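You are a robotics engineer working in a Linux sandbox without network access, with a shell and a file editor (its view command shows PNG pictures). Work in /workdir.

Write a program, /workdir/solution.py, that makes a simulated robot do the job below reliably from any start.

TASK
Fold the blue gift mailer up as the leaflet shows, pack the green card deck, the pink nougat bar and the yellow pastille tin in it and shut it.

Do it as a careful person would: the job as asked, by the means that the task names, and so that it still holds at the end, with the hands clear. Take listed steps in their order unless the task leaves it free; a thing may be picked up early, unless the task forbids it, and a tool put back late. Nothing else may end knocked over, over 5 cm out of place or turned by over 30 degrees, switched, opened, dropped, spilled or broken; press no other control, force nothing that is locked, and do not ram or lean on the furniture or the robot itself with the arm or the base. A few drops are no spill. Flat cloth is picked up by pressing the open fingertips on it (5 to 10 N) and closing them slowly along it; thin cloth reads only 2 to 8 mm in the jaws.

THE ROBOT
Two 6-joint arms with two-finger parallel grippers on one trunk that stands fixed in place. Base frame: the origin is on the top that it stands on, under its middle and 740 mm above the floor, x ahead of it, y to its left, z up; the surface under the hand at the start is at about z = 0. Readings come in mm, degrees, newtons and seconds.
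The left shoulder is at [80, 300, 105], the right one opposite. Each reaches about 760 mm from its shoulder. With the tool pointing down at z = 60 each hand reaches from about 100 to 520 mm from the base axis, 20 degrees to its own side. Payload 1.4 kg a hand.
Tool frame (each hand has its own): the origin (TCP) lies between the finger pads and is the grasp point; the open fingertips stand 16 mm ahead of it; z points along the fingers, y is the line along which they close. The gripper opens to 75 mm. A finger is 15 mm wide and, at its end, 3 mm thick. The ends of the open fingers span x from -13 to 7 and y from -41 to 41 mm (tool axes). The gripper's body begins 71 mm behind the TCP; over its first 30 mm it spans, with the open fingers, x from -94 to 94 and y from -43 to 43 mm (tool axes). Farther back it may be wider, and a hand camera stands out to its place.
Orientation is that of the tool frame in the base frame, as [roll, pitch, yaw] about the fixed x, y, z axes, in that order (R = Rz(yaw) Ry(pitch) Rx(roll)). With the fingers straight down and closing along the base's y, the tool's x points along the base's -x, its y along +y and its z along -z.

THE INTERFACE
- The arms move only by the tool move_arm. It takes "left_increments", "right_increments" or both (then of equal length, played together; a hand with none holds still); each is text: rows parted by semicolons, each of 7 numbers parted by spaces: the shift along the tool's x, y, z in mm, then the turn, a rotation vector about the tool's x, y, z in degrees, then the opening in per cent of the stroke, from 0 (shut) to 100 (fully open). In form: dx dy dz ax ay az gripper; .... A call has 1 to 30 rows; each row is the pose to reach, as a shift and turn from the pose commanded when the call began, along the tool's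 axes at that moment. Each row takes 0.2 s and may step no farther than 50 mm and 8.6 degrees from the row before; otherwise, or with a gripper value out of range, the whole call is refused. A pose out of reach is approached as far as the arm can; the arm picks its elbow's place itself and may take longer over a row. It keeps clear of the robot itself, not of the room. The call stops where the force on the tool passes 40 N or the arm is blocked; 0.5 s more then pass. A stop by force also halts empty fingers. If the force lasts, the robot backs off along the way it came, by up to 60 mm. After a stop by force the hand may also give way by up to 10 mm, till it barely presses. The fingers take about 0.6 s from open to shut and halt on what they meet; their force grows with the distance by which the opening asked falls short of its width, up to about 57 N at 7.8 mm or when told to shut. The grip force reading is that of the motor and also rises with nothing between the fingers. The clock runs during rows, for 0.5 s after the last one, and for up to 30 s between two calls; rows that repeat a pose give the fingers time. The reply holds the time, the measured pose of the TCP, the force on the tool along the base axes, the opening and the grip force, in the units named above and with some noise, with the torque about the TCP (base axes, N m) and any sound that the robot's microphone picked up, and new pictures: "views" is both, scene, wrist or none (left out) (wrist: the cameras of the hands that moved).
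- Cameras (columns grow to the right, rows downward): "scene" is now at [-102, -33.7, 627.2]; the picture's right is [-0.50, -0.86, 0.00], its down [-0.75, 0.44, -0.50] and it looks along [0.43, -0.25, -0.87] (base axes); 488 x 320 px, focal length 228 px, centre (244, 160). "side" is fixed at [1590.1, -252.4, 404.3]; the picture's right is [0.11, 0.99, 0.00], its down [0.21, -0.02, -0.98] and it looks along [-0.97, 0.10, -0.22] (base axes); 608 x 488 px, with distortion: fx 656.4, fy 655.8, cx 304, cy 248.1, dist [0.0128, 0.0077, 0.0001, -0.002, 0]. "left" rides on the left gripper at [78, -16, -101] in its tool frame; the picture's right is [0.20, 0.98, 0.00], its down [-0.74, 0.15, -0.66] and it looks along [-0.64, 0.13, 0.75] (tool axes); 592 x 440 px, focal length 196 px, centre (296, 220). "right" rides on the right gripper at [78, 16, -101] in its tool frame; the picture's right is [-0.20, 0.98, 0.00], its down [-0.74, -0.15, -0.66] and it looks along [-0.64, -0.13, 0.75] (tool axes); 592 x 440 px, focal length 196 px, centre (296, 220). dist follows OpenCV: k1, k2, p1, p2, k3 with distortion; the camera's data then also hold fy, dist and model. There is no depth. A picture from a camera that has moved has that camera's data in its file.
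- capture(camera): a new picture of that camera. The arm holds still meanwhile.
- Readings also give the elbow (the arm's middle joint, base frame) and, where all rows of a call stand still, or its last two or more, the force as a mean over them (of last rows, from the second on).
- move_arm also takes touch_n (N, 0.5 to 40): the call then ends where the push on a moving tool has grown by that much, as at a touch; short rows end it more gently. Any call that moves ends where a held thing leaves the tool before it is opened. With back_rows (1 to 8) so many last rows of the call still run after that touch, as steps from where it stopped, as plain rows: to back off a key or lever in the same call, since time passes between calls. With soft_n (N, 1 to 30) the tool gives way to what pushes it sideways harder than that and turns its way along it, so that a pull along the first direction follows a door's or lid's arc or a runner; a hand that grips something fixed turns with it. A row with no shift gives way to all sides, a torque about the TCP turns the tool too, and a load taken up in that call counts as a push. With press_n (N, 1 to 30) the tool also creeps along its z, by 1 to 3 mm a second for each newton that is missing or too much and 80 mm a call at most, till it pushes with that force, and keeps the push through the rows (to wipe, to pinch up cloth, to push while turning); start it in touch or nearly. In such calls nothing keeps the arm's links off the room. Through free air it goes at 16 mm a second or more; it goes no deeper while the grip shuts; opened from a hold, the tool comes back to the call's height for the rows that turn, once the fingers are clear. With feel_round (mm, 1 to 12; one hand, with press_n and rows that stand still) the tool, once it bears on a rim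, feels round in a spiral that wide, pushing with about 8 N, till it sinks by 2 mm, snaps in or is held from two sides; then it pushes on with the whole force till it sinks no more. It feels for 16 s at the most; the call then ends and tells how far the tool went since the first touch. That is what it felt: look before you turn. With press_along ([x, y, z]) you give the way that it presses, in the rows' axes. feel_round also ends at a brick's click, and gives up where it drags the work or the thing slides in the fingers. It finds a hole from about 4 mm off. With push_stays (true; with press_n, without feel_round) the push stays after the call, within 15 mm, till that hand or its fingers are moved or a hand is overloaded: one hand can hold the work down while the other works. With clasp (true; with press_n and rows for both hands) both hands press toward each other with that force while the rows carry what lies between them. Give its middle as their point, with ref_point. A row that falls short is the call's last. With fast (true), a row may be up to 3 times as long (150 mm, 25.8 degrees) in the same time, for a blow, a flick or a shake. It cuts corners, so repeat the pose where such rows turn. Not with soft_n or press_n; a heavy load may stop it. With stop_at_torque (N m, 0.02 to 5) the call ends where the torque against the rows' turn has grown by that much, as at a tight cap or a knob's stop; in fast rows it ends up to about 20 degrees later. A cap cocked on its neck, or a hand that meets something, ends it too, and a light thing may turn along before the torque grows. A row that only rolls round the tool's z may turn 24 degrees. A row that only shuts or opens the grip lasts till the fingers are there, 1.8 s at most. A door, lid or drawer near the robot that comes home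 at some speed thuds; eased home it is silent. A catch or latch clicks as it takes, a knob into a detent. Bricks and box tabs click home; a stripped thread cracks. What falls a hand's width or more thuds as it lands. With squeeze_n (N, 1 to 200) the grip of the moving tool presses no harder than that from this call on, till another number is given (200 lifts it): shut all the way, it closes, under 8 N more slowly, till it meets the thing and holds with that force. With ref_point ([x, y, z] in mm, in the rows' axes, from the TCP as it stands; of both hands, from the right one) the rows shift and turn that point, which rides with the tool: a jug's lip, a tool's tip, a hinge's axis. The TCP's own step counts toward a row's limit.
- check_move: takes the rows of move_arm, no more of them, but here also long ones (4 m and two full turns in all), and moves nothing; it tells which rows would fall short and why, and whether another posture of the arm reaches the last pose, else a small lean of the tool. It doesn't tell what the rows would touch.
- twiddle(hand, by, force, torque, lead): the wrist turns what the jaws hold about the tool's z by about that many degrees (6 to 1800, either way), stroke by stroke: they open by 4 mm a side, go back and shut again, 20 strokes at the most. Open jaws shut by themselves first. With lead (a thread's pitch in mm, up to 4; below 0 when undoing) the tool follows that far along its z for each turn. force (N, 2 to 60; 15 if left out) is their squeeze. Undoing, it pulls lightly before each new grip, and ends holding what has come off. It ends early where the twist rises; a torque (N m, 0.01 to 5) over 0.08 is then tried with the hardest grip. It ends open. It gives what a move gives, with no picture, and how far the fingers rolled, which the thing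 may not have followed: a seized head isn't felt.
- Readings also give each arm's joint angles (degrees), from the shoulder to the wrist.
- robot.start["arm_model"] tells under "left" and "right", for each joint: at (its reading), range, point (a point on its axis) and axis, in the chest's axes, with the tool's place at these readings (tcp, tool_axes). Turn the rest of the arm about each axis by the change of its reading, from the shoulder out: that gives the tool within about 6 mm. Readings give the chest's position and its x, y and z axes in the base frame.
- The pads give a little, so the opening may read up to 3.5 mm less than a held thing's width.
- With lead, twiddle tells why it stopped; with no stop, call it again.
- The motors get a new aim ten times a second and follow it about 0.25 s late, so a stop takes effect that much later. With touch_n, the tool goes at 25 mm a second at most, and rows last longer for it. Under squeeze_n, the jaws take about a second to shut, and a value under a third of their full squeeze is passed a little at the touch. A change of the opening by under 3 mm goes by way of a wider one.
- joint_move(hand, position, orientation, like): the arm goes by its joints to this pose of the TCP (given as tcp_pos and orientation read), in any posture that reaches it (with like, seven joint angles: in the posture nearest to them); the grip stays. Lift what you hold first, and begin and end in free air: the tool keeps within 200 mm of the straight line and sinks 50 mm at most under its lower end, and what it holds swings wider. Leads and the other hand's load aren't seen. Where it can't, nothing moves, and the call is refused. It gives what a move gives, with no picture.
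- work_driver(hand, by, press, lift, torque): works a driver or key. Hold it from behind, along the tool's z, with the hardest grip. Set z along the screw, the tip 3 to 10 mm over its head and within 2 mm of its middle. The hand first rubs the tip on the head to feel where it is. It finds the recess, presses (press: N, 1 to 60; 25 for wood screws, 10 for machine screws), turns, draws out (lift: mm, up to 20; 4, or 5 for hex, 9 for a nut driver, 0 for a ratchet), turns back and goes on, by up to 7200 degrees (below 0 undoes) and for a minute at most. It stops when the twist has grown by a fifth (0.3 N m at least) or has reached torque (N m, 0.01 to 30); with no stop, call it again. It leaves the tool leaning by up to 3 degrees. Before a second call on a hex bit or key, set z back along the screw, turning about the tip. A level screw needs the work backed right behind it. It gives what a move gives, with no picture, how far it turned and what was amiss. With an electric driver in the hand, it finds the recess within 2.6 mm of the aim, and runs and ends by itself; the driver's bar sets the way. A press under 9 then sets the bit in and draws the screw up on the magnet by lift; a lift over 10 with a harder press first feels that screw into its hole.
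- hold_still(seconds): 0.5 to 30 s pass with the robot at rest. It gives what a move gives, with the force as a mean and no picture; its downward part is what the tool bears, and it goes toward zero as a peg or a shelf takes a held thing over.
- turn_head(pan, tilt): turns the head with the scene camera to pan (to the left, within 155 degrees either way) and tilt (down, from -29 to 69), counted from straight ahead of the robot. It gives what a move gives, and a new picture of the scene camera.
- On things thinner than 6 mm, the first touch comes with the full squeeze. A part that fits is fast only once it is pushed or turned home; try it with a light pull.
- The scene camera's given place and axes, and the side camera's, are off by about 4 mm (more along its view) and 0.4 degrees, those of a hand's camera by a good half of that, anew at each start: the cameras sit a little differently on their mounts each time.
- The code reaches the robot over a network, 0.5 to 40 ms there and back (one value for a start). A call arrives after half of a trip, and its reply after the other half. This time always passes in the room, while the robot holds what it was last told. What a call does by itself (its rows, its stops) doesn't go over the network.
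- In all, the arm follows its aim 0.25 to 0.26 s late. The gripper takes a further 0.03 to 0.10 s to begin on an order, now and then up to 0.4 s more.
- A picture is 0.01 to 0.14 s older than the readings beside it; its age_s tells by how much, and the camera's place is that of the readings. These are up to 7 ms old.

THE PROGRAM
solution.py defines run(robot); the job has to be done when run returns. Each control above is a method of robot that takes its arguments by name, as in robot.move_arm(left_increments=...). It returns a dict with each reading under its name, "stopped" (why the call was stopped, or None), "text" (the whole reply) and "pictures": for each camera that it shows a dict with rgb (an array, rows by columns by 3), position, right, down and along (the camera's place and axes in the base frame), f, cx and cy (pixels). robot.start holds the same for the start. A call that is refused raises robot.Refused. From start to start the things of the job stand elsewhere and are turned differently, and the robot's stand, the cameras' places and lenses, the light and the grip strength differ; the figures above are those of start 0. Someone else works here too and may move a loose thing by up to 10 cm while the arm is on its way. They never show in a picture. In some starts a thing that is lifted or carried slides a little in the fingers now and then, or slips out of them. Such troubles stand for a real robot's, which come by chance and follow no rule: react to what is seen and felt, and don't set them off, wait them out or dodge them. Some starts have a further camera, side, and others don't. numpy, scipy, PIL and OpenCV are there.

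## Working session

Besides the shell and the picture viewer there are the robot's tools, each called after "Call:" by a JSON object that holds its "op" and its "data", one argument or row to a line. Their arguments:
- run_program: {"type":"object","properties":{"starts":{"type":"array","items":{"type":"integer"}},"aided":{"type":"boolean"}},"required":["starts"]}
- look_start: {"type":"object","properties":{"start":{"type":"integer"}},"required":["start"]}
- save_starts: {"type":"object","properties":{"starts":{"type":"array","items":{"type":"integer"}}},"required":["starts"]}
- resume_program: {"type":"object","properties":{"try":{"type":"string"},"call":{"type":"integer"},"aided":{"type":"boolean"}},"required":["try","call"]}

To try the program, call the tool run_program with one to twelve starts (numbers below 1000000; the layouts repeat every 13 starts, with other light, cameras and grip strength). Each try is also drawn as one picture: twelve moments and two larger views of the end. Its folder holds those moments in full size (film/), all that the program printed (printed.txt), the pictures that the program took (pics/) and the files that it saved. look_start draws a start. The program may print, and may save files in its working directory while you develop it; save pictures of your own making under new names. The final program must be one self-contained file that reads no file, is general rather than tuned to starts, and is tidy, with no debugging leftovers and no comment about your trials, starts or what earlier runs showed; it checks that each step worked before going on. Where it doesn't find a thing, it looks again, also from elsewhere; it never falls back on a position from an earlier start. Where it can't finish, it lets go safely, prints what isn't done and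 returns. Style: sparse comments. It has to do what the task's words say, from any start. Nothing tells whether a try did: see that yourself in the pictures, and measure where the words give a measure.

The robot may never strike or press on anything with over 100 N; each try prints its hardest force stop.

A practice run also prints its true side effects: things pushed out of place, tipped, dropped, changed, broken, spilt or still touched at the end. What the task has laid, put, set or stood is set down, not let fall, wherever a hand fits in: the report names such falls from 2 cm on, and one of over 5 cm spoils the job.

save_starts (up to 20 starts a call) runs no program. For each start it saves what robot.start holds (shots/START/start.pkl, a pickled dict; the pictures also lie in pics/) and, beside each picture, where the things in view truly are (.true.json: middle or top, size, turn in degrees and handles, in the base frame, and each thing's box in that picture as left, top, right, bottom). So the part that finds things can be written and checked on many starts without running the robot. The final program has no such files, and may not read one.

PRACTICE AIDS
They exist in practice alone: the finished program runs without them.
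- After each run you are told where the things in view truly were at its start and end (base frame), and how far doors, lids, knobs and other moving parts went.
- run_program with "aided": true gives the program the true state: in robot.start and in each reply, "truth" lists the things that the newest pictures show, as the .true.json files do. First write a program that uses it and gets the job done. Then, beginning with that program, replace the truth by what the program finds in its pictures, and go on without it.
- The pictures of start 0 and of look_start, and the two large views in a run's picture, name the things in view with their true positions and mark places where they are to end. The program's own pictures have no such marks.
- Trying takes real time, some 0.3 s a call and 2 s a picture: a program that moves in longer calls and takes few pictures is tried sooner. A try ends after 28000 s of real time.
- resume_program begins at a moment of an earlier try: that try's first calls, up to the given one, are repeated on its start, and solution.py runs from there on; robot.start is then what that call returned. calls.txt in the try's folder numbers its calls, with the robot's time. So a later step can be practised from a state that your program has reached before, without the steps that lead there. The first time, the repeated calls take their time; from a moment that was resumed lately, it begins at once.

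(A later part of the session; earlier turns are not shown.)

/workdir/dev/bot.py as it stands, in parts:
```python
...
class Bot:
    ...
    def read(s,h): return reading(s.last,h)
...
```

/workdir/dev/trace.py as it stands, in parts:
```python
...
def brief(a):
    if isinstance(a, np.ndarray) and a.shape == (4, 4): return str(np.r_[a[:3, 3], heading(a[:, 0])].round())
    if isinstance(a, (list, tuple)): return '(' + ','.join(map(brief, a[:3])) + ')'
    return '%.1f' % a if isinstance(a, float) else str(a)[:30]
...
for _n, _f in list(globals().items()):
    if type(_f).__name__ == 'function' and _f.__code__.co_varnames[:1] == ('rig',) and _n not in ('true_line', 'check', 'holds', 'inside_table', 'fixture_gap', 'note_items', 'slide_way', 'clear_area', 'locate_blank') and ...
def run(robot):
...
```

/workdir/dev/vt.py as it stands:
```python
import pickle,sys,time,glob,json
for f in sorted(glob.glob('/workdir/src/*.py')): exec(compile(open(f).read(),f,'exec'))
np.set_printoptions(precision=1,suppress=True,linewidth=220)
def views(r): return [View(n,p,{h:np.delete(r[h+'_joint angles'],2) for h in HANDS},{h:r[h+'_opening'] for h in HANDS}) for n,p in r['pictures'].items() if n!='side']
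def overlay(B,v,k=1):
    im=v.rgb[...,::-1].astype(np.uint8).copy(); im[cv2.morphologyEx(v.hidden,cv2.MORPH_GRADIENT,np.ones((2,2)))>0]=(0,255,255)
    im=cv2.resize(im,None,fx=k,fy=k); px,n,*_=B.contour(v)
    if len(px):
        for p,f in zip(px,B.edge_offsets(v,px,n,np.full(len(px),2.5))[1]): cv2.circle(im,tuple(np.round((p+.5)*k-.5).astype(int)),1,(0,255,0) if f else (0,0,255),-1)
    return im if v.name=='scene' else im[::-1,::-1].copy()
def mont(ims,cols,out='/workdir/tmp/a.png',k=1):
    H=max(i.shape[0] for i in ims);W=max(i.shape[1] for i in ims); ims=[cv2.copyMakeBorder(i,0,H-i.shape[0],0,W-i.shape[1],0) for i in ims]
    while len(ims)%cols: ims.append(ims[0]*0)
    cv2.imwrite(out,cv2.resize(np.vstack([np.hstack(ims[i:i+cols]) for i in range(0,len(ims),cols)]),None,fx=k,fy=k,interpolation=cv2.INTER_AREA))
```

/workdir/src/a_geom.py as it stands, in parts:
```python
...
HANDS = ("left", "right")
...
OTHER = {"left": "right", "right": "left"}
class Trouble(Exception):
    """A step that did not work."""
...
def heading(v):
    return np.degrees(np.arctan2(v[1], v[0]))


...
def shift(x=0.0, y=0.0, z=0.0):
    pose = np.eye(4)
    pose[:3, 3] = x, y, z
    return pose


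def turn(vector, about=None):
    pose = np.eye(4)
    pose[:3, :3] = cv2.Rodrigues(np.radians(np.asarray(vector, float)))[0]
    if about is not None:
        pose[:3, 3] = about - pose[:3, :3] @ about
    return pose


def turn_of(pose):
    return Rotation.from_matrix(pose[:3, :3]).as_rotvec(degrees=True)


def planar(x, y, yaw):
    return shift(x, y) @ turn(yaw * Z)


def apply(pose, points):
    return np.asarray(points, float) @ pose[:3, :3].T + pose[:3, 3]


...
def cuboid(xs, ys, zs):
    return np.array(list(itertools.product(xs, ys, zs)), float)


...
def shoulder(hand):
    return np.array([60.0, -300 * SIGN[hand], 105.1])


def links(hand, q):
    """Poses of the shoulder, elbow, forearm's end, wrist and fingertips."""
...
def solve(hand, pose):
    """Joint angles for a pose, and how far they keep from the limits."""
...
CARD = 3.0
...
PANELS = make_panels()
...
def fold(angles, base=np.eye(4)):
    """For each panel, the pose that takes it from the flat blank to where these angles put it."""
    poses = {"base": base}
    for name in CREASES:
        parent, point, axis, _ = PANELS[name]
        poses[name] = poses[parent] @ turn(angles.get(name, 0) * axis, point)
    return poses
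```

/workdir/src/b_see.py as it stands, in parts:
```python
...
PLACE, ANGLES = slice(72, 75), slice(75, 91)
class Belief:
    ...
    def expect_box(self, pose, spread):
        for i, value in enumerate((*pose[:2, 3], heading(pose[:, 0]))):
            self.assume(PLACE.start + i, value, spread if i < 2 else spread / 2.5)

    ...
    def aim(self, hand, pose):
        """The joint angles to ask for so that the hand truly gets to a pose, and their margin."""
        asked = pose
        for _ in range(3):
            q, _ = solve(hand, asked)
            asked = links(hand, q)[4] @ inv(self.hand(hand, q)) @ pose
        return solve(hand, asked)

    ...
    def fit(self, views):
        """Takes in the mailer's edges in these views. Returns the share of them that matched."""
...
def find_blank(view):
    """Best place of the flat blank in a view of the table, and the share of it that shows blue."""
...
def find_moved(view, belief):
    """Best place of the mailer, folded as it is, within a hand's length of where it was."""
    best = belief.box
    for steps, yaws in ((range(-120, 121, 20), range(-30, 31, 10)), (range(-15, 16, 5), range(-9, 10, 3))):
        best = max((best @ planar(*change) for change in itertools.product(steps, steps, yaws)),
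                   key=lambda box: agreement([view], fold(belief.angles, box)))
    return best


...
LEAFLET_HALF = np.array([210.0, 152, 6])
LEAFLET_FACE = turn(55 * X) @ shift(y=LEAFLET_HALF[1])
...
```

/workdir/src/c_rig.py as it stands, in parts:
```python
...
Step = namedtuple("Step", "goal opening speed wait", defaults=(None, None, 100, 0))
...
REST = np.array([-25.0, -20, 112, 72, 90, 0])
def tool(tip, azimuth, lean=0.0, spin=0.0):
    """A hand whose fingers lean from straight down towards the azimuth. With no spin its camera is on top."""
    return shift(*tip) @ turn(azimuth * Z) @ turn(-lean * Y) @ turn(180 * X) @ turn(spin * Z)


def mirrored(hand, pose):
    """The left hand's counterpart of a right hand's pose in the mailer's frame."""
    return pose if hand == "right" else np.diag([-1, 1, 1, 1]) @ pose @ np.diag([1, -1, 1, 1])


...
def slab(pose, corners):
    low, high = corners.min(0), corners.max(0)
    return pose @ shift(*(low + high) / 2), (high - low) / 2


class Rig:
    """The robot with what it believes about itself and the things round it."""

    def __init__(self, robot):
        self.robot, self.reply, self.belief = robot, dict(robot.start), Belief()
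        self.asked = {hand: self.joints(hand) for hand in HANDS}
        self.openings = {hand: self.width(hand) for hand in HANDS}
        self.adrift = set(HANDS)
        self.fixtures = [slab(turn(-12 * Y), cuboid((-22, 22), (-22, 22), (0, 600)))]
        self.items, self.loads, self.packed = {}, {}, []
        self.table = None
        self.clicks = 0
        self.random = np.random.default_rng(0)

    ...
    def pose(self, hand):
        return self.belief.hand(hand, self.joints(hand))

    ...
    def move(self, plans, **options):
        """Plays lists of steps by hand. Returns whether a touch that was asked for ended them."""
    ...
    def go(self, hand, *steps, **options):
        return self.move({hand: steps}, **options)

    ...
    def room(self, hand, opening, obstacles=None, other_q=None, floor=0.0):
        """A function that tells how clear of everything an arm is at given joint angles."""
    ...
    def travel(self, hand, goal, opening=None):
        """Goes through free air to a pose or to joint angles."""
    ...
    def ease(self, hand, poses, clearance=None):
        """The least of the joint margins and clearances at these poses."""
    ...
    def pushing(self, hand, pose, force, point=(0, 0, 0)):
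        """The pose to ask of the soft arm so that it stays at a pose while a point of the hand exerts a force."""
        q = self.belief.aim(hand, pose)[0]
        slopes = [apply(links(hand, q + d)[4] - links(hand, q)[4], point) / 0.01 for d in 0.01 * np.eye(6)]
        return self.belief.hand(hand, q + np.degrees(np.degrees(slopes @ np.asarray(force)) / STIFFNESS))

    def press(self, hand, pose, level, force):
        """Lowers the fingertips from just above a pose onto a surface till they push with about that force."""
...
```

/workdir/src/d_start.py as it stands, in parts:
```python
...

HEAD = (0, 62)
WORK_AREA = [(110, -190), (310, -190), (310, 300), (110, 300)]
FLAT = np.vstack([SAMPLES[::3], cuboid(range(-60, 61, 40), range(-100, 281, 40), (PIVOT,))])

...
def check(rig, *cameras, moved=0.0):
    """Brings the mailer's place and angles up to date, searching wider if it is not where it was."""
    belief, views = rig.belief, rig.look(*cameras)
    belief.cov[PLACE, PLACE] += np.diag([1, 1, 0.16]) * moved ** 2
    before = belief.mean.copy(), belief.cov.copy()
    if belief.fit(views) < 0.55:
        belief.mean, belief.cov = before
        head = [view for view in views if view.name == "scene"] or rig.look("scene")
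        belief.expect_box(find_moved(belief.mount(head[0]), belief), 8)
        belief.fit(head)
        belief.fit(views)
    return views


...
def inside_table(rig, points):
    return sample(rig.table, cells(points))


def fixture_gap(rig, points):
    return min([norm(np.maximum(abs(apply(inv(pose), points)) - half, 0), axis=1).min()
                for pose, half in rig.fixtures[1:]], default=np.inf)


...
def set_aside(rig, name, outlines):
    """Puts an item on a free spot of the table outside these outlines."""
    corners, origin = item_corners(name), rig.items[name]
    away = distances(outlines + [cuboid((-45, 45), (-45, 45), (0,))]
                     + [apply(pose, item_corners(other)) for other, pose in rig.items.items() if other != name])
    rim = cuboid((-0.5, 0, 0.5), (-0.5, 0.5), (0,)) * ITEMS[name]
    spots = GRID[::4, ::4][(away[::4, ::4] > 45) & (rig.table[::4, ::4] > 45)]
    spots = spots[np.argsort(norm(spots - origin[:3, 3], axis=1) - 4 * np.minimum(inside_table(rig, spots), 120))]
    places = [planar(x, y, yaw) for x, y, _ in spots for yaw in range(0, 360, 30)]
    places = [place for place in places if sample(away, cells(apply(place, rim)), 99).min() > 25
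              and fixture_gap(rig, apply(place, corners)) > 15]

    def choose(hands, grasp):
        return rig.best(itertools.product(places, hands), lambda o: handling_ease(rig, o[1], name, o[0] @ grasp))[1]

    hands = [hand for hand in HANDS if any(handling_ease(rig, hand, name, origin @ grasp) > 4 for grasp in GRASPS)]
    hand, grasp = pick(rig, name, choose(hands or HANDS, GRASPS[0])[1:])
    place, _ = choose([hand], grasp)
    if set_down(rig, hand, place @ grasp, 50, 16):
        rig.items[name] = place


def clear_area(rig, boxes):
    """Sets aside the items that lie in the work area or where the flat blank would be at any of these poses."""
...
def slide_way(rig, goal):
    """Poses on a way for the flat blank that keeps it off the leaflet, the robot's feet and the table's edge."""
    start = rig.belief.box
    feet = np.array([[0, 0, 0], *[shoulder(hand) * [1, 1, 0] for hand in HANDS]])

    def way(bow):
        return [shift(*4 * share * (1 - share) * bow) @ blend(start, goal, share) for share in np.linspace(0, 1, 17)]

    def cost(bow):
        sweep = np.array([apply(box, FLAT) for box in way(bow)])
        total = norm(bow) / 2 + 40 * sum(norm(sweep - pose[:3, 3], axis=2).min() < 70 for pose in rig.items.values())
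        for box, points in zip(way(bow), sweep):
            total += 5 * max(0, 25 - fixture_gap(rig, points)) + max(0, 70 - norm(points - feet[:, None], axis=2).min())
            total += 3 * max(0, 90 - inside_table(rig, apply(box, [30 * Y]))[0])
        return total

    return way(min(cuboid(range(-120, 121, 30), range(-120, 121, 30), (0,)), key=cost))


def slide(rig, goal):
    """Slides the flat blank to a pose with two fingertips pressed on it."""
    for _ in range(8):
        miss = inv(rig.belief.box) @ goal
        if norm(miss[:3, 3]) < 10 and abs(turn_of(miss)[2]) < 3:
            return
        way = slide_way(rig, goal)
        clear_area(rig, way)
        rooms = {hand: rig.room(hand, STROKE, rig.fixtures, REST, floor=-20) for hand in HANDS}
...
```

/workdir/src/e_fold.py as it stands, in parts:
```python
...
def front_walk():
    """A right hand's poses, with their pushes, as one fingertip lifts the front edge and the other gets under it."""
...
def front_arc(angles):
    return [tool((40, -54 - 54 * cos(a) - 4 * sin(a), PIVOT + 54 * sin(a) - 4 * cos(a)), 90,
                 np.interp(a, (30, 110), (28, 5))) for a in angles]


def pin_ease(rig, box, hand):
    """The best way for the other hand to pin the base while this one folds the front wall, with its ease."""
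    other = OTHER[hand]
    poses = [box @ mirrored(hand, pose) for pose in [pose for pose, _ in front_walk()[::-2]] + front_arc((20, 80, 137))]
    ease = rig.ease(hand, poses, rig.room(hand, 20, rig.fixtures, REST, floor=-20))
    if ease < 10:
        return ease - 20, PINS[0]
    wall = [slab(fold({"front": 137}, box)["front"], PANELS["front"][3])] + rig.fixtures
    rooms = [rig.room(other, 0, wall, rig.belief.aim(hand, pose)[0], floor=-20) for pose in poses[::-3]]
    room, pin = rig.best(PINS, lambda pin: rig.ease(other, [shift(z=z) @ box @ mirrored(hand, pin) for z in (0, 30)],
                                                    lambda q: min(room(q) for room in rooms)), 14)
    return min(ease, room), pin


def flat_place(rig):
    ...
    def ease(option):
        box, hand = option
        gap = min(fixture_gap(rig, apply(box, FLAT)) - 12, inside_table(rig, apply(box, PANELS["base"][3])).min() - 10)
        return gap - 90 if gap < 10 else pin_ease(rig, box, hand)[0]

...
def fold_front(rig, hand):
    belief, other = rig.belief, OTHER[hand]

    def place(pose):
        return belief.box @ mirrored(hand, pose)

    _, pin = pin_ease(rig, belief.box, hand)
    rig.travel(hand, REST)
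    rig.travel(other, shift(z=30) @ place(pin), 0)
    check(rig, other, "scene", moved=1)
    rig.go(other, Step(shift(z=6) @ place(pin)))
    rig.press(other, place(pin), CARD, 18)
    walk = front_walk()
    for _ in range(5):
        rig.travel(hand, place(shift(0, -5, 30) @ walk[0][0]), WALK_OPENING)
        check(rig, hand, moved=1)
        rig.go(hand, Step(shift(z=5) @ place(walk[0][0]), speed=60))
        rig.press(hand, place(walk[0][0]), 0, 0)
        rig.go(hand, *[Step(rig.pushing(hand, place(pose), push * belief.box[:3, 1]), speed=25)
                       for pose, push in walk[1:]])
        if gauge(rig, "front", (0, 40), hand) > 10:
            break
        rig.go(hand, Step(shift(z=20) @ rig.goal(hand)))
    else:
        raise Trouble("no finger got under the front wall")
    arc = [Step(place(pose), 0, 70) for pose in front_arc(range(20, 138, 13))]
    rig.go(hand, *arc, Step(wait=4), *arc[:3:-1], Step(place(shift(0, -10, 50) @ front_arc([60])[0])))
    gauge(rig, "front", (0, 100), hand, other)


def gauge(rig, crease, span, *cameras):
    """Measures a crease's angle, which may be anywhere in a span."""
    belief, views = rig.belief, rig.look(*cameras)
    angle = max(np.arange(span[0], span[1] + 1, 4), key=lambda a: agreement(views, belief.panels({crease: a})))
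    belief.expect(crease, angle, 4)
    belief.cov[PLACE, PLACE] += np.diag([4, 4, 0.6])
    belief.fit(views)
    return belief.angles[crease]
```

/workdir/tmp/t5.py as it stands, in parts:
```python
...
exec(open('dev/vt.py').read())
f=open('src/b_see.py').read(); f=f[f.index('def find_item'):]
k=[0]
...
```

```bash
cd /workdir && python - <<'E'
s=open('src/d_start.py').read()
s=s.replace('''        belief.fit(head)
        belief.fit(views)
''','''        if belief.fit(head) < 0.5:
            raise Trouble("the mailer is not as it should be")
        belief.fit(views)
''')
open('src/d_start.py','w').write(s)
s=open('src/b_see.py').read()
s=s.replace('''    best = belief.box
''','''    if abs(belief.mean[ANGLES]).max() < 20:
        return find_blank(view)[0]
    best = belief.box
''')
open('src/b_see.py','w').write(s)
s=open('dev/trace.py').read()
s=s.replace("    if isinstance(a, (list, tuple))","    if isinstance(a, list) and len(a) > 5: return '..'\n    if isinstance(a, (list, tuple))")
open('dev/trace.py','w').write(s)
E
./mk 0 1 moves=1
```

```text
(no output)
```

Call:
{"op": "run_program", "data": {
  "starts": [3,12],
  "aided": true
}}

```text
start 3: the program ran to its end; ended at 177 s after 101 calls; force stops 0; side effects: none; picture: runs/014_start3/film.png
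truly, at the start (base frame, mm): blue gift mailer middle [184.0, 52.0, 2.0], turned -112.0 degrees; green card deck middle [422.0, 190.0, 8.0], turned 55.0 degrees; blue gift mailer inside top [188.0, 50.0, 3.0], turned -112.0 degrees; pink nougat bar middle [229.0, -412.0, 8.0], turned 85.0 degrees; yellow pastille tin middle [254.0, -214.0, 8.0], turned 125.0 degrees; mailer leaflet middle [428.0, -342.0, 133.0], turned -94.0 degrees; blue gift mailer left inner wall middle [262.0, 246.0, 2.0], turned to 0.0 degrees (shut 90.0, open 0.0); blue gift mailer left wall top middle [248.0, 209.0, 2.0], turned to 0.0 degrees (shut 90.0, open 0.0); blue gift mailer right lid wing middle [309.0, -116.0, 2.0], turned to 0.0 degrees (shut 90.0, open 0.0); blue gift mailer left back ear middle [309.0, 124.0, 2.0], turned to 0.0 degrees (shut 90.0, open 0.0); blue gift mailer left outer wall middle [233.0, 172.0, 2.0], turned to -0.0 degrees (shut 90.0, open 0.0); blue gift mailer left lid wing middle [391.0, 86.0, 2.0], turned to 0.0 degrees (shut 90.0, open 0.0); blue gift mailer right back ear middle [224.0, -87.0, 2.0], turned to 0.0 degrees (shut 90.0, open 0.0); blue gift mailer right inner wall middle [106.0, -142.0, 2.0], turned to 0.0 degrees (shut 90.0, open 0.0); blue gift mailer right wall top middle [121.0, -106.0, 2.0], turned to 0.0 degrees (shut 90.0, open 0.0); blue gift mailer left front ear middle [144.0, 191.0, 2.0], turned to -0.0 degrees (shut 90.0, open 0.0)
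truly, at the end (base frame, mm): blue gift mailer middle [217.0, 88.0, 2.0], turned -105.0 degrees; green card deck middle [464.0, 366.0, 8.0], turned -1.0 degrees; blue gift mailer inside top [221.0, 87.0, 3.0], turned -105.0 degrees; pink nougat bar middle [229.0, -412.0, 8.0], turned 85.0 degrees; yellow pastille tin middle [254.0, -251.0, 8.0], turned -1.0 degrees; blue gift mailer back wall middle [304.0, 64.0, 2.0], turned to 0.0 degrees (shut 90.0, open 0.0); blue gift mailer front wall middle [130.0, 112.0, 2.0], turned to 0.1 degrees (shut 90.0, open 0.0); blue gift mailer right outer wall middle [182.0, -37.0, 2.0], turned to 0.0 degrees (shut 90.0, open 0.0); blue gift mailer right back ear middle [273.0, -45.0, 2.0], turned to 0.2 degrees (shut 90.0, open 0.0); blue gift mailer left outer wall middle [251.0, 213.0, 2.0], turned to 0.0 degrees (shut 90.0, open 0.0); blue gift mailer right front ear middle [101.0, 2.0, 2.0], turned to 0.0 degrees (shut 90.0, open 0.0); blue gift mailer left back ear middle [333.0, 174.0, 2.0], turned to 0.2 degrees (shut 90.0, open 0.0); blue gift mailer left front ear middle [161.0, 221.0, 2.0], turned to 0.2 degrees (shut 90.0, open 0.0); blue gift mailer right wall top middle [172.0, -76.0, 2.0], turned to 0.0 degrees (shut 90.0, open 0.0); blue gift mailer lid middle [390.0, 41.0, 2.0], turned to -0.0 degrees (shut 90.0, open 0.0); blue gift mailer left wall top middle [262.0, 252.0, 2.0], turned to 0.0 degrees (shut 90.0, open 0.0)
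truly, parts that move: blue gift mailer left inner wall turns from 90 (shut) to 0 (open) degrees: 0 at the start, 0 to 0 on the way, 0 at the end; blue gift mailer left wall top turns from 90 (shut) to 0 (open) degrees: 0 at the start, 0 to 0 on the way, 0 at the end; blue gift mailer right lid wing turns from 90 (shut) to 0 (open) degrees: 0 at the start, 0 to 0 on the way, 0 at the end; blue gift mailer left back ear turns from 90 (shut) to 0 (open) degrees: 0 at the start, 0 to 0.2 on the way, 0.2 at the end; blue gift mailer left outer wall turns from 90 (shut) to 0 (open) degrees: -0 at the start, -0 to -0 on the way, 0 at the end; blue gift mailer left lid wing turns from 90 (shut) to 0 (open) degrees: 0 at the start, 0 to 0.1 on the way, 0.1 at the end; blue gift mailer right back ear turns from 90 (shut) to 0 (open) degrees: 0 at the start, 0 to 0.2 on the way, 0.2 at the end; blue gift mailer right inner wall turns from 90 (shut) to 0 (open) degrees: 0 at the start, 0 to 0 on the way, 0 at the end
failed

start 12: the program ran to its end; ended at 60 s after 30 calls; force stops 1, the hardest at 40 N; side effects: gift nougat is still touched; picture: runs/014_start12/film.png
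truly, at the start (base frame, mm): blue gift mailer middle [407.0, -212.0, 2.0], turned 111.0 degrees; green card deck middle [445.0, -538.0, 8.0], turned -100.0 degrees; blue gift mailer inside top [403.0, -213.0, 3.0], turned 111.0 degrees; pink nougat bar middle [96.0, -104.0, 8.0], turned -167.0 degrees; yellow pastille tin middle [235.0, 76.0, 8.0], turned 101.0 degrees; blue gift mailer left back ear middle [365.0, -350.0, 2.0], turned to 0.0 degrees (shut 90.0, open 0.0); blue gift mailer left outer wall middle [454.0, -333.0, 2.0], turned to -0.0 degrees (shut 90.0, open 0.0); blue gift mailer back wall middle [322.0, -245.0, 2.0], turned to -0.0 degrees (shut 90.0, open 0.0); blue gift mailer left wall top middle [468.0, -370.0, 2.0], turned to 0.0 degrees (shut 90.0, open 0.0); blue gift mailer left front ear middle [531.0, -286.0, 2.0], turned to -0.0 degrees (shut 90.0, open 0.0); blue gift mailer left inner wall middle [482.0, -407.0, 2.0], turned to 0.0 degrees (shut 90.0, open 0.0); blue gift mailer left lid wing middle [279.0, -378.0, 2.0], turned to 0.0 degrees (shut 90.0, open 0.0); blue gift mailer front wall middle [491.0, -179.0, 2.0], turned to -0.0 degrees (shut 90.0, open 0.0); blue gift mailer lid middle [239.0, -277.0, 2.0], turned to -0.0 degrees (shut 90.0, open 0.0); blue gift mailer right back ear middle [282.0, -138.0, 2.0], turned to 0.0 degrees (shut 90.0, open 0.0); blue gift mailer right outer wall middle [360.0, -91.0, 2.0], turned to -0.0 degrees (shut 90.0, open 0.0)
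truly, at the end (base frame, mm): blue gift mailer middle [407.0, -212.0, 2.0], turned 111.0 degrees; green card deck middle [445.0, -538.0, 8.0], turned -100.0 degrees; blue gift mailer inside top [403.0, -213.0, 3.0], turned 111.0 degrees; pink nougat bar middle [16.0, 204.0, 56.0], turned 163.0 degrees; yellow pastille tin middle [235.0, 76.0, 8.0], turned 101.0 degrees; blue gift mailer left lid wing middle [279.0, -378.0, 2.0], turned to 0.0 degrees (shut 90.0, open 0.0); blue gift mailer lid middle [239.0, -277.0, 2.0], turned to -0.0 degrees (shut 90.0, open 0.0); blue gift mailer tuck flap middle [160.0, -308.0, 2.0], turned to -0.0 degrees (shut 90.0, open 0.0); blue gift mailer left back ear middle [365.0, -350.0, 2.0], turned to 0.0 degrees (shut 90.0, open 0.0); blue gift mailer back wall middle [322.0, -245.0, 2.0], turned to -0.0 degrees (shut 90.0, open 0.0); blue gift mailer right lid wing middle [201.0, -175.0, 2.0], turned to 0.0 degrees (shut 90.0, open 0.0); blue gift mailer left outer wall middle [454.0, -333.0, 2.0], turned to -0.0 degrees (shut 90.0, open 0.0); blue gift mailer left wall top middle [468.0, -370.0, 2.0], turned to 0.0 degrees (shut 90.0, open 0.0); blue gift mailer left inner wall middle [482.0, -407.0, 2.0], turned to 0.0 degrees (shut 90.0, open 0.0); blue gift mailer right back ear middle [282.0, -138.0, 2.0], turned to 0.0 degrees (shut 90.0, open 0.0); mailer leaflet middle [-169.0, -98.0, 133.0], turned 136.0 degrees
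truly, parts that move: blue gift mailer left back ear turns from 90 (shut) to 0 (open) degrees: 0 at the start, 0 to 0 on the way, 0 at the end; blue gift mailer left outer wall turns from 90 (shut) to 0 (open) degrees: -0 at the start, -0 to -0 on the way, -0 at the end; blue gift mailer back wall turns from 90 (shut) to 0 (open) degrees: -0 at the start, -0 to -0 on the way, -0 at the end; blue gift mailer left wall top turns from 90 (shut) to 0 (open) degrees: 0 at the start, 0 to 0 on the way, 0 at the end; blue gift mailer left front ear turns from 90 (shut) to 0 (open) degrees: -0 at the start, -0 to -0 on the way, -0 at the end; blue gift mailer left inner wall turns from 90 (shut) to 0 (open) degrees: 0 at the start, 0 to 0 on the way, 0 at the end; blue gift mailer left lid wing turns from 90 (shut) to 0 (open) degrees: 0 at the start, 0 to 0 on the way, 0 at the end; blue gift mailer front wall turns from 90 (shut) to 0 (open) degrees: -0 at the start, -0 to -0 on the way, -0 at the end
failed
```

```bash
cd /workdir; sed -n '/== 1/,$p' runs/014_start3/out.txt | cut -c1-130 | sed -n '4,62p'; tail -6 runs/014_start12/out.txt | cut -c1-330; grep fit runs/014_start12/out.txt | tail -2
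```

```text
> slide [200.  80.   0. -90.] call 22 t47
 > set_aside green card deck .. call 22 t47
  > pick green card deck (left) call 22 t47
   m 23 t51 l d[-1.3 -0.9  0.7] F[-2.2  1.1 -1. ] o75.0
   m 25 t55 l d[-0.  -0.6 -1.4] F[-0.4 -0.2 -0.8] o56.3
  < pick (left,[   0.    0.    4. -180.])
  > set_down left [ 460.  370.    4. -180.] 50 16 call 25 t55
   m 26 t58 l d[ 0.7  0.8 -0.9] F[-4.7 -1.7 -2.3] o56.3
   m 27 t59 l d[0.5 0.4 3. ] F[2.  0.1 2.8] o56.3
   m 28 t61 l d[-1.5  0.  -1.9] F[-3.4 -0.5 -1.2] o73.3
  < set_down True
 > set_aside yellow pastille tin .. call 28 t61
  > pick yellow pastille tin (right) call 28 t61
   m 29 t63 l d[-0.9 -1.3  0.2] F[1.1 0.5 0.2] o73.3
   m 30 t68 r d[-0.4 -0.4  0. ] F[-0.1 -0.7 -0.9] o75.0
   m 32 t73 r d[ 1.2 -0.2 -2. ] F[ 0.3  0.3 -1.6] o49.3
  < pick (right,[   0.    0.    4. -180.])
  > set_down right [ 260. -250.    4. -180.] 50 16 call 32 t73
   m 33 t77 r d[-0.4  0.9 -0.1] F[-1.  -0.6 -1.1] o49.3
   m 34 t79 r d[0.9 0.8 1. ] F[0.4 0.6 0. ] o49.3
   m 35 t81 r d[-0.1  0.2 -1.5] F[-0.1 -0.2 -1.2] o66.2
  < set_down True
 m 36 t83 r d[ 1.8  0.9 -1.4] F[-0.9  0.6 -1.5] o66.2
 m 37 t88 l d[-2.3  1.1 -0.1] F[ 1.2 -1.2  0.5] o73.3
 fit 38 l 0.94 box [ 185.    54.9 -111.4] err [1.  2.9 0.6] z2 t0
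 m 39 t90 l d[-0.   0.7  3.9] F[-3.5  0.3 11.5] o73.0
 m 40 t90 l d[-0.9  1.4  2.9] F[-3.3  1.1  8.5] o73.0
 m 41 t97 l d[5.3 5.3 2.3] F[1.1 1.6 3. ] o73.3
 m 42 t98 l d[5.6 5.4 2.9] F[0.4 2.5 3.5] o73.5
 m 43 t100 l d[ 0.9  0.4 -0.4] F[ 0.  -0.7 -1.1] o73.3
 fit 45 sl 0.94 box [ 198.5   70.3 -111.6] err [-0.5  5.3  0.4] z2 t0
 m 46 t102 l d[-0.  -0.6  0.7] F[-0.2  0.1 -0.4] o73.3
 fit 47 l 0.92 box [ 198.6   70.3 -111.6] err [-0.4  5.3  0.4] z2 t0
 m 48 t103 l d[1.3 0.5 3.2] F[-1.7  0.5  9.9] o73.3
 m 49 t104 l d[0.4 0.6 2.6] F[-3.4 -0.4  9.7] o73.3
 m 50 t110 l d[3.3 4.9 3.1] F[1.2 2.3 1.2] o73.5
 m 51 t112 l d[ 0.2 -0.2 -0.5] F[ 1.   0.6 -1.3] o73.3
 fit 53 sl 0.94 box [ 200.2   72.3 -111.6] err [-0.8  5.3  0.4] z2 t0
 m 54 t114 l d[ 0.5 -1.5  1.6] F[-0.3 -0.5  0.1] o73.3
 fit 55 l 0.94 box [ 200.3   72.4 -111.6] err [-0.7  5.4  0.4] z2 t0
 m 56 t115 l d[0.8 0.5 3.2] F[-1.1 -1.1  9.5] o73.3
 m 57 t116 l d[-0.2  0.6  2.6] F[-1.8 -0.7  9.6] o73.3
 m 58 t122 l d[6.  6.7 2.6] F[-0.3  4.4  6.2] o73.3
 m 59 t124 l d[1.  0.7 1. ] F[-0.2  0.1 -1.7] o73.3
 fit 61 sl 0.93 box [ 205.9   81.6 -111.5] err [-1.1  5.6  1.5] z2 t0
 m 62 t126 l d[0.  0.3 0.3] F[0.  0.3 1.3] o73.3
 fit 63 l 0.95 box [ 206.    81.6 -111.5] err [-1.   5.6  1.5] z2 t0
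 m 64 t127 l d[0.9 1.3 2.5] F[-2.1 -0.7 11.8] o73.0
 m 65 t128 l d[0.3 1.4 2.3] F[-4.   1.2  9. ] o73.0
 m 66 t134 l d[ 8.2 11.7  2.6] F[2.6 1.9 8.3] o73.3
 m 67 t136 l d[ 2.   1.  -1.5] F[ 0.4 -0.9 -0.1] o73.3
 fit 69 sl 0.94 box [ 214.5  101.7 -112. ] err [-2.5  5.7  1. ] z2 t0
 m 70 t138 l d[-0.8  0.5 -0.5] F[0.3 0.2 0.6] o73.3
 fit 71 l 0.98 box [ 215.1  101.9 -111.9] err [-1.9  5.9  1.1] z2 t0
 m 72 t140 l d[0.3 0.3 3. ] F[-1.7 -0.1 11.4] o73.3
 m 73 t141 l d[-0.2  1.   2.3] F[-3.6  0.9 10.1] o73.3
 m 74 t145 l d[7.4 5.5 3.6] F[1.2 3.1 4.1] o73.3
 m 75 t146 l d[ 0.4  0.8 -0.6] F[-0.1 -0.1 -1.2] o73.3
 fit 77 sl 0.18 box [194.   79.2 -94.2] err [-23.  -10.8  16.8] z2 t0
  < pick (left,[   0.    0.    4. -180.])
  > set_down left [  20.  110.    4. -180.] 50 16 call 29 t57
   !! 30 {'stopped': 'stopped in row 15 (left hand): the force on the tool passed its limit at 40 N (the readings are from after the stop); the commanded pose is now the measured one'}
   m 30 t60 l d[-8.1 97.7  0.1] F[ 3.  -7.3 12.2] o35.6
FAILED ['run:1318', 'raise_front:1239', 'slide:1112', 'clear_area:1083', 'set_aside:1071', 'set_down:1025', 'travel:832', 'go:759', 'move:755'] Trouble('a move ended early: stopped in row 15 (left hand): the force on the tool passed its limit at 40 N (the readings are from after the stop); the commanded pose is now the measured 
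end box [ 409.8 -212.3  111.4] err [ 2.8 -0.3  0.4] z2 t0 {'deck': ([445.0, -538.0, 8.0], -100.0, 0), 'bar': ([16.0, 204.0, 56.0], 163.0, 27), 'tin': ([235.0, 76.0, 8.0], 101.0, 0)} ['[-62.   0. 293.   0.]', '[-191. -130.   90.  139.]'] t60.1 {}
 fit 19 r 1.00 box [ 409.5 -212.6  111.3] err [ 2.5 -0.6  0.3] z2 t0
 fit 21 r 1.00 box [ 409.9 -212.3  111.4] err [ 2.9 -0.3  0.4] z2 t0
```

```bash
cd /workdir && python - <<'E'
s=open('src/d_start.py').read()
s=s[:s.index('def slide(rig')]+'''def dabbing(hand, point):
    """A pose that presses a fingertip on a point from straight under the wrist, as far as reach allows."""
    reach = (point - shoulder(hand))[:2]
    return tool(point, heading(reach), np.interp(norm(reach), (170, 260, 450, 620), (0, 12, 12, 35)), 180)


def best_stroke(rig, way):
    """Poses by hand for the longest part of a way along which two fingertips can lead the blank."""
    spots = [(0, 0), (0, -95), (0, 100), (0, 180), (0, 265)]
    spots += [(s * x, y) for x, y in ((130, 0), (210, 0), (112, -88), (112, 88), (110, 185)) for s in (1, -1)]
    tracks = {}
    for hand, spot in itertools.product(HANDS, spots):
        clearance = rig.room(hand, 0, rig.fixtures, REST, floor=-20)
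        tracks[hand, spot] = list(itertools.takewhile(
            lambda pose: (inside_table(rig, pose[None, :3, 3])[0] > 25
                          and rig.ease(hand, [pose, shift(z=40) @ pose], clearance) > 8),
            [dabbing(hand, apply(box, [*spot, CARD])) for box in way]))

    def stroke(pair):
        def apart(poses):
            clearance = rig.room("left", 0, [], rig.belief.aim("right", poses[1])[0], floor=-50)
            return norm((poses[0] - poses[1])[:3, 3]) > 400 or clearance(rig.belief.aim("left", poses[0])[0]) > 20
        return list(itertools.takewhile(apart, zip(*[tracks[key] for key in zip(HANDS, pair)])))

    pairs = sorted(itertools.permutations(spots, 2), key=lambda pair: -norm(np.subtract(*pair)))
    _, pair = rig.best([pair for pair in pairs if norm(np.subtract(*pair)) > 200], lambda p: len(stroke(p)), len(way))
    return dict(zip(HANDS, zip(*stroke(pair))))


def slide(rig, goal):
    """Slides the flat blank to a pose with a fingertip of each hand pressed on it."""
    for _ in range(8):
        miss = inv(rig.belief.box) @ goal
        if norm(miss[:3, 3]) < 10 and abs(turn_of(miss)[2]) < 3:
            return
        way = slide_way(rig, goal)
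        clear_area(rig, way)
        tracks, plans = best_stroke(rig, way), {}
        if len(tracks.get("left", ())) < 2:
            break
        for hand in HANDS:
            if rig.ease(OTHER[hand], tracks[OTHER[hand]][:1], rig.room(OTHER[hand], 0, [], floor=-50)) < 30:
                rig.travel(hand, REST)
        for hand in HANDS:
            rig.travel(hand, shift(z=35) @ tracks[hand][0], 0)
        check(rig, *HANDS, moved=1)
        if norm((rig.belief.box - way[0])[:3, 3]) > 10:
            continue
        for hand, poses in tracks.items():
            rig.press(hand, poses[0], CARD, 7)
            pulls = [SLIDE_DRAG * (b - a)[:3, 3] / (norm((b - a)[:3, 3]) + 0.1) for a, b in zip(poses, poses[1:])]
            plans[hand] = [Step(rig.pushing(hand, pose, pull - 8 * Z), speed=70) for pose, pull in zip(poses[1:], pulls)]
        rig.move(plans)
        rig.move({hand: [Step(poses[-1]), Step(shift(z=40) @ poses[-1])] for hand, poses in tracks.items()})
        rig.belief.expect_box(way[len(plans["left"])], 12)
        check(rig, "scene", *HANDS)
    raise Trouble("the blank could not be slid to where both hands reach it")
'''
s=s.replace("HEAD = (0, 62)\n","HEAD = (0, 62)\nSLIDE_DRAG = 5.0\n").replace("rig.fixtures[1:]","rig.fixtures[len(BODY):]")
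s=s.replace("[cuboid((-45, 45), (-45, 45), (0,))]","[cuboid((-45, 45), (-45, 45), (0,)) + foot for foot in FEET]").replace("    feet = np.array([[0, 0, 0], *[shoulder(hand) * [1, 1, 0] for hand in HANDS]])\n","").replace("feet[:, None]","FEET[:, None]")
open('src/d_start.py','w').write(s)
s=open('src/c_rig.py').read()
s=s.replace("self.fixtures = [slab(turn(-12 * Y), cuboid((-22, 22), (-22, 22), (0, 600)))]","self.fixtures = list(BODY)")
s=s.replace('''class Rig:''','''FEET = np.array([[0, 0, 0], *[shoulder(hand) * [1, 1, 0] for hand in HANDS]])
BODY = [slab(turn(-12 * Y), cuboid((-22, 22), (-22, 22), (0, 600))),
        *[slab(shift(*foot), cuboid((-42, 42), (-42, 42), (0, 140))) for foot in FEET[1:]]]


class Rig:''')
open('src/c_rig.py','w').write(s)
E
./rs 12 & ./rs 11; wait; for k in 12 11; do sed -n '/== 1/,$p' tmp/s$k/out.txt | grep -v "pick\|set_a\|True\| fit .. . " | cut -c1-170 | tail -22; done; ./mk 0 1 moves=1
```

```text
failed
 < best_stroke {'left': (array([[ -0.6,   0.8
   hits {'Lfin-right front ear': 25, 'Rfin-back': 38, 'Lfin-right outer': 40, 'Lfin-table': 58}
 fit 53 lr 1.00 box [ 313.1 -132.8 -120.8] t0 l[0.  2.5 0.6]
 fit 62 slr 0.99 box [ 288.  -136.4  -93.6] t0 l[2.2 1.5 0.7] r[0.2 1.9 0.5]
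 > best_stroke .. call 62 t105
 < best_stroke {'left': (array([[ -0.7,   0.7
   hits {'Lfin-left front ear': 22, 'Rfin-right wing': 21}
 fit 66 lr 1.00 box [ 287.8 -136.3  -93.6] t0 l[0.8 1.7 0.3]
 fit 76 slr 1.00 box [ 284.2 -139.4  -91.4] t0 l[1.6 1.8 0.6]
  hits {'Lfin-left inner': 15, 'Rfin-right inner': 26}
> fold_front left call 76 t118
 fit 80 rs 1.00 box [ 284.5 -139.8  -91.4] t0 r[-0.7 -0.5  1.1]
 > gauge front (0,40) left call 89 t142
 < gauge 14.3
   hits {'Rfin-base': 29, 'Lfin-table': 23, 'Lfin-front': 13}
 > gauge front (0,100) left right call 92 t151
  fit 94 lr 0.99 box [ 292.9 -140.8  -90.7] t0 l[ 0.8 -1.8 -0.8] r[-1.   0.9  1. ] F 72/71
 < gauge 71.5
   hits {'Lfin-front': 52, 'Rfin-base': 33}
== done 1 call 94 t151 cpu29
ALL DONE
end box [ 292.9 -140.8  -90.7] t0 l[ 0.8 -1.8 -0.8] r[-1.   0.9  1. ] F 72/71 {'deck': ([445.0, -538.0, 8.0], -100.0, 0), 'bar': ([21.1, 109.7, 8.0], -179.9, 0), 'tin': (
== 1 fold the front wall up
> flat_place call 22 t39
< flat_place ([240. 220.   0. -90.],right)
> slide [240. 220.   0. -90.] call 22 t39
    hits {'Lfin-deck': 3}
  > set_down left [ 100.  510.    4. -120.] 50 16 call 25 t47
    hits {'Lfin-deck': 13}
    hits {'Rfin-bar': 4}
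  > set_down right [ 240. -250.    4. -180.] 50 16 call 32 t62
    hits {'Rfin-bar': 25}
    hits {'Lfin-tin': 3}
  > set_down left [  40. -110.    4.    0.] 50 16 call 39 t79
    hits {'Lfin-tin': 9}
 > best_stroke .. call 42 t86
 < best_stroke {'left': (array([[ -1. ,  -0. 
 fit 47 lr 0.97 box [185.8 200.6 -90.9] t0 r[-1.2  0.1  1.1]
 fit 56 slr 0.98 box [245.6 224.9 -91.7] t0 r[-1.7  0.6  0.8]
  hits {'Lfin-left wing': 37, 'Rfin-right inner': 27}
> fold_front right call 56 t110
FAILED ['run:65', 'raise_front:6', 'fold_front:65', 'travel:214'] Trouble('the left hand cannot reach its place')
end box [245.6 224.9 -91.7] t0 {'deck': ([101.4, 508.0, 8.0], 60.4, 0), 'bar': ([239.8, -251.4, 8.1], -180.0, 0), 'tin': ([42.3, -111.4, 8.0], 0.3, 0)} ['[-62.   0. 293. 
```

```bash
cd /workdir && cat > dev/ex.py <<'E'
exec(open('/workdir/dev/vt.py').read())
class Fake: start={**{h+'_joint angles':np.insert(REST,2,0) for h in HANDS},**{h+'_opening':0 for h in HANDS}}
def mkrig(leaf=None):
    r=Rig(Fake)
    r.belief.hand=lambda h,q,e=None: links(h,q)[4]; r.belief.aim=solve
    if leaf: r.fixtures.append((planar(*leaf)@shift(y=-96)@LEAFLET_FACE@shift(z=-60),LEAFLET_HALF+60*Z))
    return r
E
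cat > tmp/t8.py <<'E'
exec(open('dev/ex.py').read())
rig=mkrig()
for hand,x,y in (('right',240,220),('right',200,200),('right',200,140),('left',200,80),('right',260,-20),('right',230,-60)):
    box=planar(x,y,-90); other=OTHER[hand]
    poses=[box@mirrored(hand,p) for p in [p for p,_ in front_walk()[::-2]]+front_arc((20,80,137))]
    e=rig.ease(hand,poses,rig.room(hand,20,rig.fixtures,REST,floor=-20))
    wall=[slab(fold({"front":137},box)["front"],PANELS["front"][3])]+rig.fixtures
    rooms=[rig.room(other,0,wall,solve(hand,p)[0],floor=-20) for p in poses[::-3]]; R=[]
    for px,az,lean,spin in itertools.product((-15,-55),(0,-25,-50,-75,-100),(15,30,42),range(-180,180,45)):
        pin=tool((px,38,5),az,lean,spin)
        if abs(spin)<50 and lean>30: continue
        R.append((round(rig.ease(other,[shift(z=z)@box@mirrored(hand,pin) for z in(0,30)],lambda q:min(r(q) for r in rooms))),px,az,lean,spin))
    R.sort(reverse=True); print(hand,x,y,round(e),round(pin_ease(rig,box,hand)[0]),sum(r[0]>13 for r in R),R[:7])
E
python tmp/t8.py
```

```text
right 240 220 5 -15 41 [(25, -55, 0, 15, 135), (25, -55, 0, 15, 90), (25, -55, -25, 15, 90), (25, -55, -50, 15, 90), (25, -55, -50, 15, 45), (25, -55, -75, 15, 45), (24, -15, 0, 30, 90)]
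right 200 200 -11 -31 52 [(25, -55, 0, 15, 135), (25, -55, 0, 15, 90), (25, -55, -25, 15, 90), (25, -55, -50, 15, 90), (25, -55, -50, 15, 45), (25, -55, -75, 15, 45), (24, -15, 0, 30, 90)]
right 200 140 -23 -43 52 [(25, -55, 0, 15, 135), (25, -55, 0, 15, 90), (25, -55, -25, 15, 90), (25, -55, -50, 15, 90), (25, -55, -50, 15, 45), (25, -55, -75, 15, 45), (24, -15, 0, 30, 90)]
left 200 80 18 15 45 [(25, -55, 0, 15, 135), (25, -55, 0, 15, 90), (25, -55, -25, 15, 90), (25, -55, -50, 15, 90), (25, -55, -50, 15, 45), (25, -55, -75, 15, 45), (24, -15, 0, 30, 90)]
right 260 -20 2 -18 44 [(25, -55, 0, 15, 135), (25, -55, 0, 15, 90), (25, -55, -25, 15, 90), (25, -55, -50, 15, 90), (25, -55, -50, 15, 45), (24, -15, 0, 30, 90), (24, -15, -25, 30, 90)]
right 230 -60 6 -14 43 [(25, -55, 0, 15, 135), (25, -55, 0, 15, 90), (25, -55, -25, 15, 90), (25, -55, -50, 15, 90), (25, -55, -50, 15, 45), (24, -15, 0, 30, 90), (24, -15, -25, 30, 90)]
```

```bash
cd /workdir && python - <<'E'
s=open('src/e_fold.py').read()
a=s.index('PINS ='); b=s.index('def pin_ease')
s=s[:a]+'''PINS = [tool((x, 38, CARD + 3), azimuth, lean, spin) for x, lean in ((-15, 30), (-50, 15))
        for spin in (90, 135, 45) for azimuth in (0, -25)]
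WALK_OPENING = 44


def on_front(finger, angle, under, yaw, roll, lean):
    """A right hand with one finger against the front wall, its tip reaching that far under the wall's edge."""
    pose = turn(yaw * Z) @ turn(roll * Y) @ tool((0, 0, 0), 90, lean)
    radius, under = (73, under) if angle + lean < 90 else (73 - under, 0)
    point = apply(fold({"front": angle})["front"], (42 + 23 * finger, -54 - radius, 0))
    return shift(*point) @ pose @ shift(-5, -finger * (WALK_OPENING / 2 + 1), under)


# One fingertip lifts the edge by friction until the other gets under it: poses and pushes.
LANDING = shift(y=-4) @ on_front(-1, 0, 0, -5, -3, 0)
WALK = [(on_front(-1, 0, -0.6, -5, -3, 0), 7), (on_front(-1, 5, -1, -5, 2, 0), 7), (on_front(-1, 12, -1, -5, 16, 3), 7),
        (on_front(1, 12, 12, 10, 16, 8), 7), (on_front(1, 24, 12, 10, 4, 10), 5)]
FRONT_ARC = [(on_front(1, angle, 12, np.interp(angle, (24, 90), (10, 0)), 0, np.interp(angle, (80, 120), (10, 3))),
              np.interp(angle, (24, 70), (5, 2))) for angle in range(36, 137, 10)]


'''+s[b:]
s=s.replace("for pose in [pose for pose, _ in front_walk()[::-2]] + front_arc((20, 80, 137))]","for pose, _ in WALK[3::-1] + FRONT_ARC[::5]]")
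s=s.replace("rig.room(hand, 20, rig.fixtures, REST, floor=-20)","rig.room(hand, WALK_OPENING, rig.fixtures, REST, floor=-20)")
a=s.index('    walk = front_walk()'); b=s.index('def gauge')
s=s[:a]+'''
    def steps(course, speed):
        return [Step(rig.pushing(hand, place(pose), push * belief.box[:3, 1]), speed=speed) for pose, push in course]

    for _ in range(5):
        rig.travel(hand, place(shift(0, -5, 30) @ LANDING), WALK_OPENING)
        check(rig, hand, moved=1)
        rig.go(hand, Step(shift(z=5) @ place(LANDING), speed=60))
        rig.press(hand, place(LANDING), 0, 0)
        rig.go(hand, *steps(WALK, 25))
        if gauge(rig, "front", (0, 40), hand) > 16:
            break
        rig.go(hand, Step(place(shift(0, -10, 40) @ LANDING)))
    else:
        raise Trouble("no finger got under the front wall")
    arc = steps(FRONT_ARC, 60)
    rig.go(hand, *arc, Step(wait=4))
    gauge(rig, "front", (100, 140), hand)
    rig.go(hand, *arc[:2:-1], Step(place(shift(0, -15, 50) @ FRONT_ARC[3][0])))
    gauge(rig, "front", (0, 100), hand, other)


'''+s[b:]
open('src/e_fold.py','w').write(s)
E
sed -i "s/'locate_blank'/'locate_blank', 'best_stroke', 'set_aside'/" dev/trace.py
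./rs 12 1 & ./rs 11 1; wait; for k in 12 11; do grep "< flat" tmp/s$k/out.txt; sed -n '/> fold_front/,$p' tmp/s$k/out.txt | cut -c1-170 | tail -22; done; ./mk 0 1 moves=1
```

```text
failed
< flat_place ([ 260. -140.    0.  -90.],left)
> fold_front left call 77 t123
 fit 81 rs 0.98 box [ 263.4 -139.9  -90.9] t0 r[ 0.9  1.8 -0.3]
 fit 86 l 1.00 box [ 264.3 -139.2  -91.2] t0 l[-0.4 -2.4 -0.6] r[-1.5  1.7 -0. ]
 > gauge front (0,40) left call 90 t144
  fit 91 l 1.00 box [ 266.1 -137.7  -91.4] t0 l[-0.2 -1.7  0.2] r[-0.6  2.  -0.1] F 25/25
 < gauge 24.9
   hits {'Rfin-base': 32, 'Lfin-table': 10, 'Lfin-front': 9}
 > gauge front (100,140) left call 93 t152
  fit 94 l 1.00 box [ 267.8 -137.1  -91.7] t0 l[-0.4 -1.7 -0.5] r[-0.8  1.8 -0.3] F 124/133 lfe 0/-4 rfe -0/-3
 < gauge 123.5
   hits {'Lfin-front': 11, 'Rfin-base': 25}
 > gauge front (0,100) left right call 95 t155
  fit 97 lr 0.99 box [ 267.5 -136.6  -91.5] t0 l[ 0.8 -2.4  0.1] r[ 0.1  1.5 -0.3] F 73/73
 < gauge 73.3
   hits {'Lfin-front': 11, 'Rfin-base': 25}
== done 1 call 97 t155 cpu31
ALL DONE
end box [ 267.5 -136.6  -91.5] t0 l[ 0.8 -2.4  0.1] r[ 0.1  1.5 -0.3] F 73/73 {'deck': ([445.0, -538.0, 8.0], -100.0, 0), 'bar': ([21.2, 109.6, 8.0], -180.0, 0), 'tin': (
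< flat_place ([200. 220.   0. -90.],right)
> fold_front right call 57 t111
 fit 61 ls 0.99 box [204.8 225.2 -90.5] t0
FAILED ['run:65', 'raise_front:6', 'fold_front:70', 'travel:214'] Trouble('the right hand cannot reach its place')
end box [204.8 225.3 -90.5] t0 {'deck': ([101.4, 508.1, 8.0], 60.4, 0), 'bar': ([239.9, -251.5, 8.0], 179.9, 0), 'tin': ([41.0, -112.1, 8.0], -0.0, 0)} ['[-62.   0. 293. 
```

```bash
cd /workdir && python - <<'E'
s=open('src/e_fold.py').read()
s=s.replace("-5, -3, 0)","-5, -2, 0)").replace("for pose, _ in WALK[3::-1] + FRONT_ARC[::5]]","for pose, _ in [(shift(z=25) @ LANDING, 0)] + WALK[3:0:-1] + FRONT_ARC[::5]]").replace("shift(0, -5, 30) @ LANDING","shift(0, -5, 25) @ LANDING").replace("shift(0, -10, 40) @ LANDING","shift(0, -10, 25) @ LANDING")
s=s.replace("fixture_gap(rig, apply(box, FLAT)) - 12","fixture_gap(rig, apply(box, FLAT)) - 2")
open('src/e_fold.py','w').write(s)
E
cat > tmp/t8.py <<'E'
exec(open('dev/ex.py').read())
rig=mkrig(); ys=range(-140,261,20); print('   ',*['%3d'%y for y in ys])
for x in (180,200,220,240,260): print(x,*['%3d'%pin_ease(rig,planar(x,y,-90),'right')[0] for y in ys])
for y in (-60,0,100,200): print(y,[solve('right',planar(220,y,-90)@p)[0].round().astype(int).tolist() for p in (LANDING,WALK[3][0],FRONT_ARC[5][0],FRONT_ARC[-1][0])])
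E
python tmp/t8.py
```

```text
    -140 -120 -100 -80 -60 -40 -20   0  20  40  60  80 100 120 140 160 180 200 220 240 260
180 -44  13  21  22  13 -45 -83 -110 -90 -78 -101 -84 -49 -92 -56 -41 -25 -19 -19 -39 -54
200 -53 -17 -11  13  13 -46 -84 -113 -91 -87 -122 -94 -54 -101 -62 -25 -15  14 -17 -39 -52
220 -50 -29 -23 -17 -12 -30 -59 -74 -63 -67 -83 -71 -41 -78 -49 -13  18  17 -15 -39 -51
240 -70 -34 -33 -27 -21 -17 -25 -34 -41 -34 -44 -36 -47 -42 -22  19  22  16 -18 -40 -50
260 -84 -45 -42 -36 -30 -25 -21 -17 -13 -21 -20 -18 -15  15  19  21  22  13 -24 -40 -51
-60 [[96, -8, 137, 52, 90, -79], [104, -30, 154, 41, 99, -86], [84, -15, 131, 63, 99, -97], [66, -10, 129, 60, 93, -114]]
0 [[95, 6, 124, 52, 90, -80], [100, -14, 144, 33, 98, -90], [85, -2, 119, 62, 99, -96], [71, 2, 118, 59, 93, -109]]
100 [[93, 26, 98, 58, 90, -82], [96, 8, 123, 32, 97, -93], [86, 20, 94, 65, 99, -94], [76, 22, 93, 64, 93, -104]]
200 [[93, 49, 59, 74, 90, -82], [95, 28, 96, 39, 97, -95], [87, 45, 56, 79, 99, -93], [79, 47, 53, 79, 93, -101]]
```

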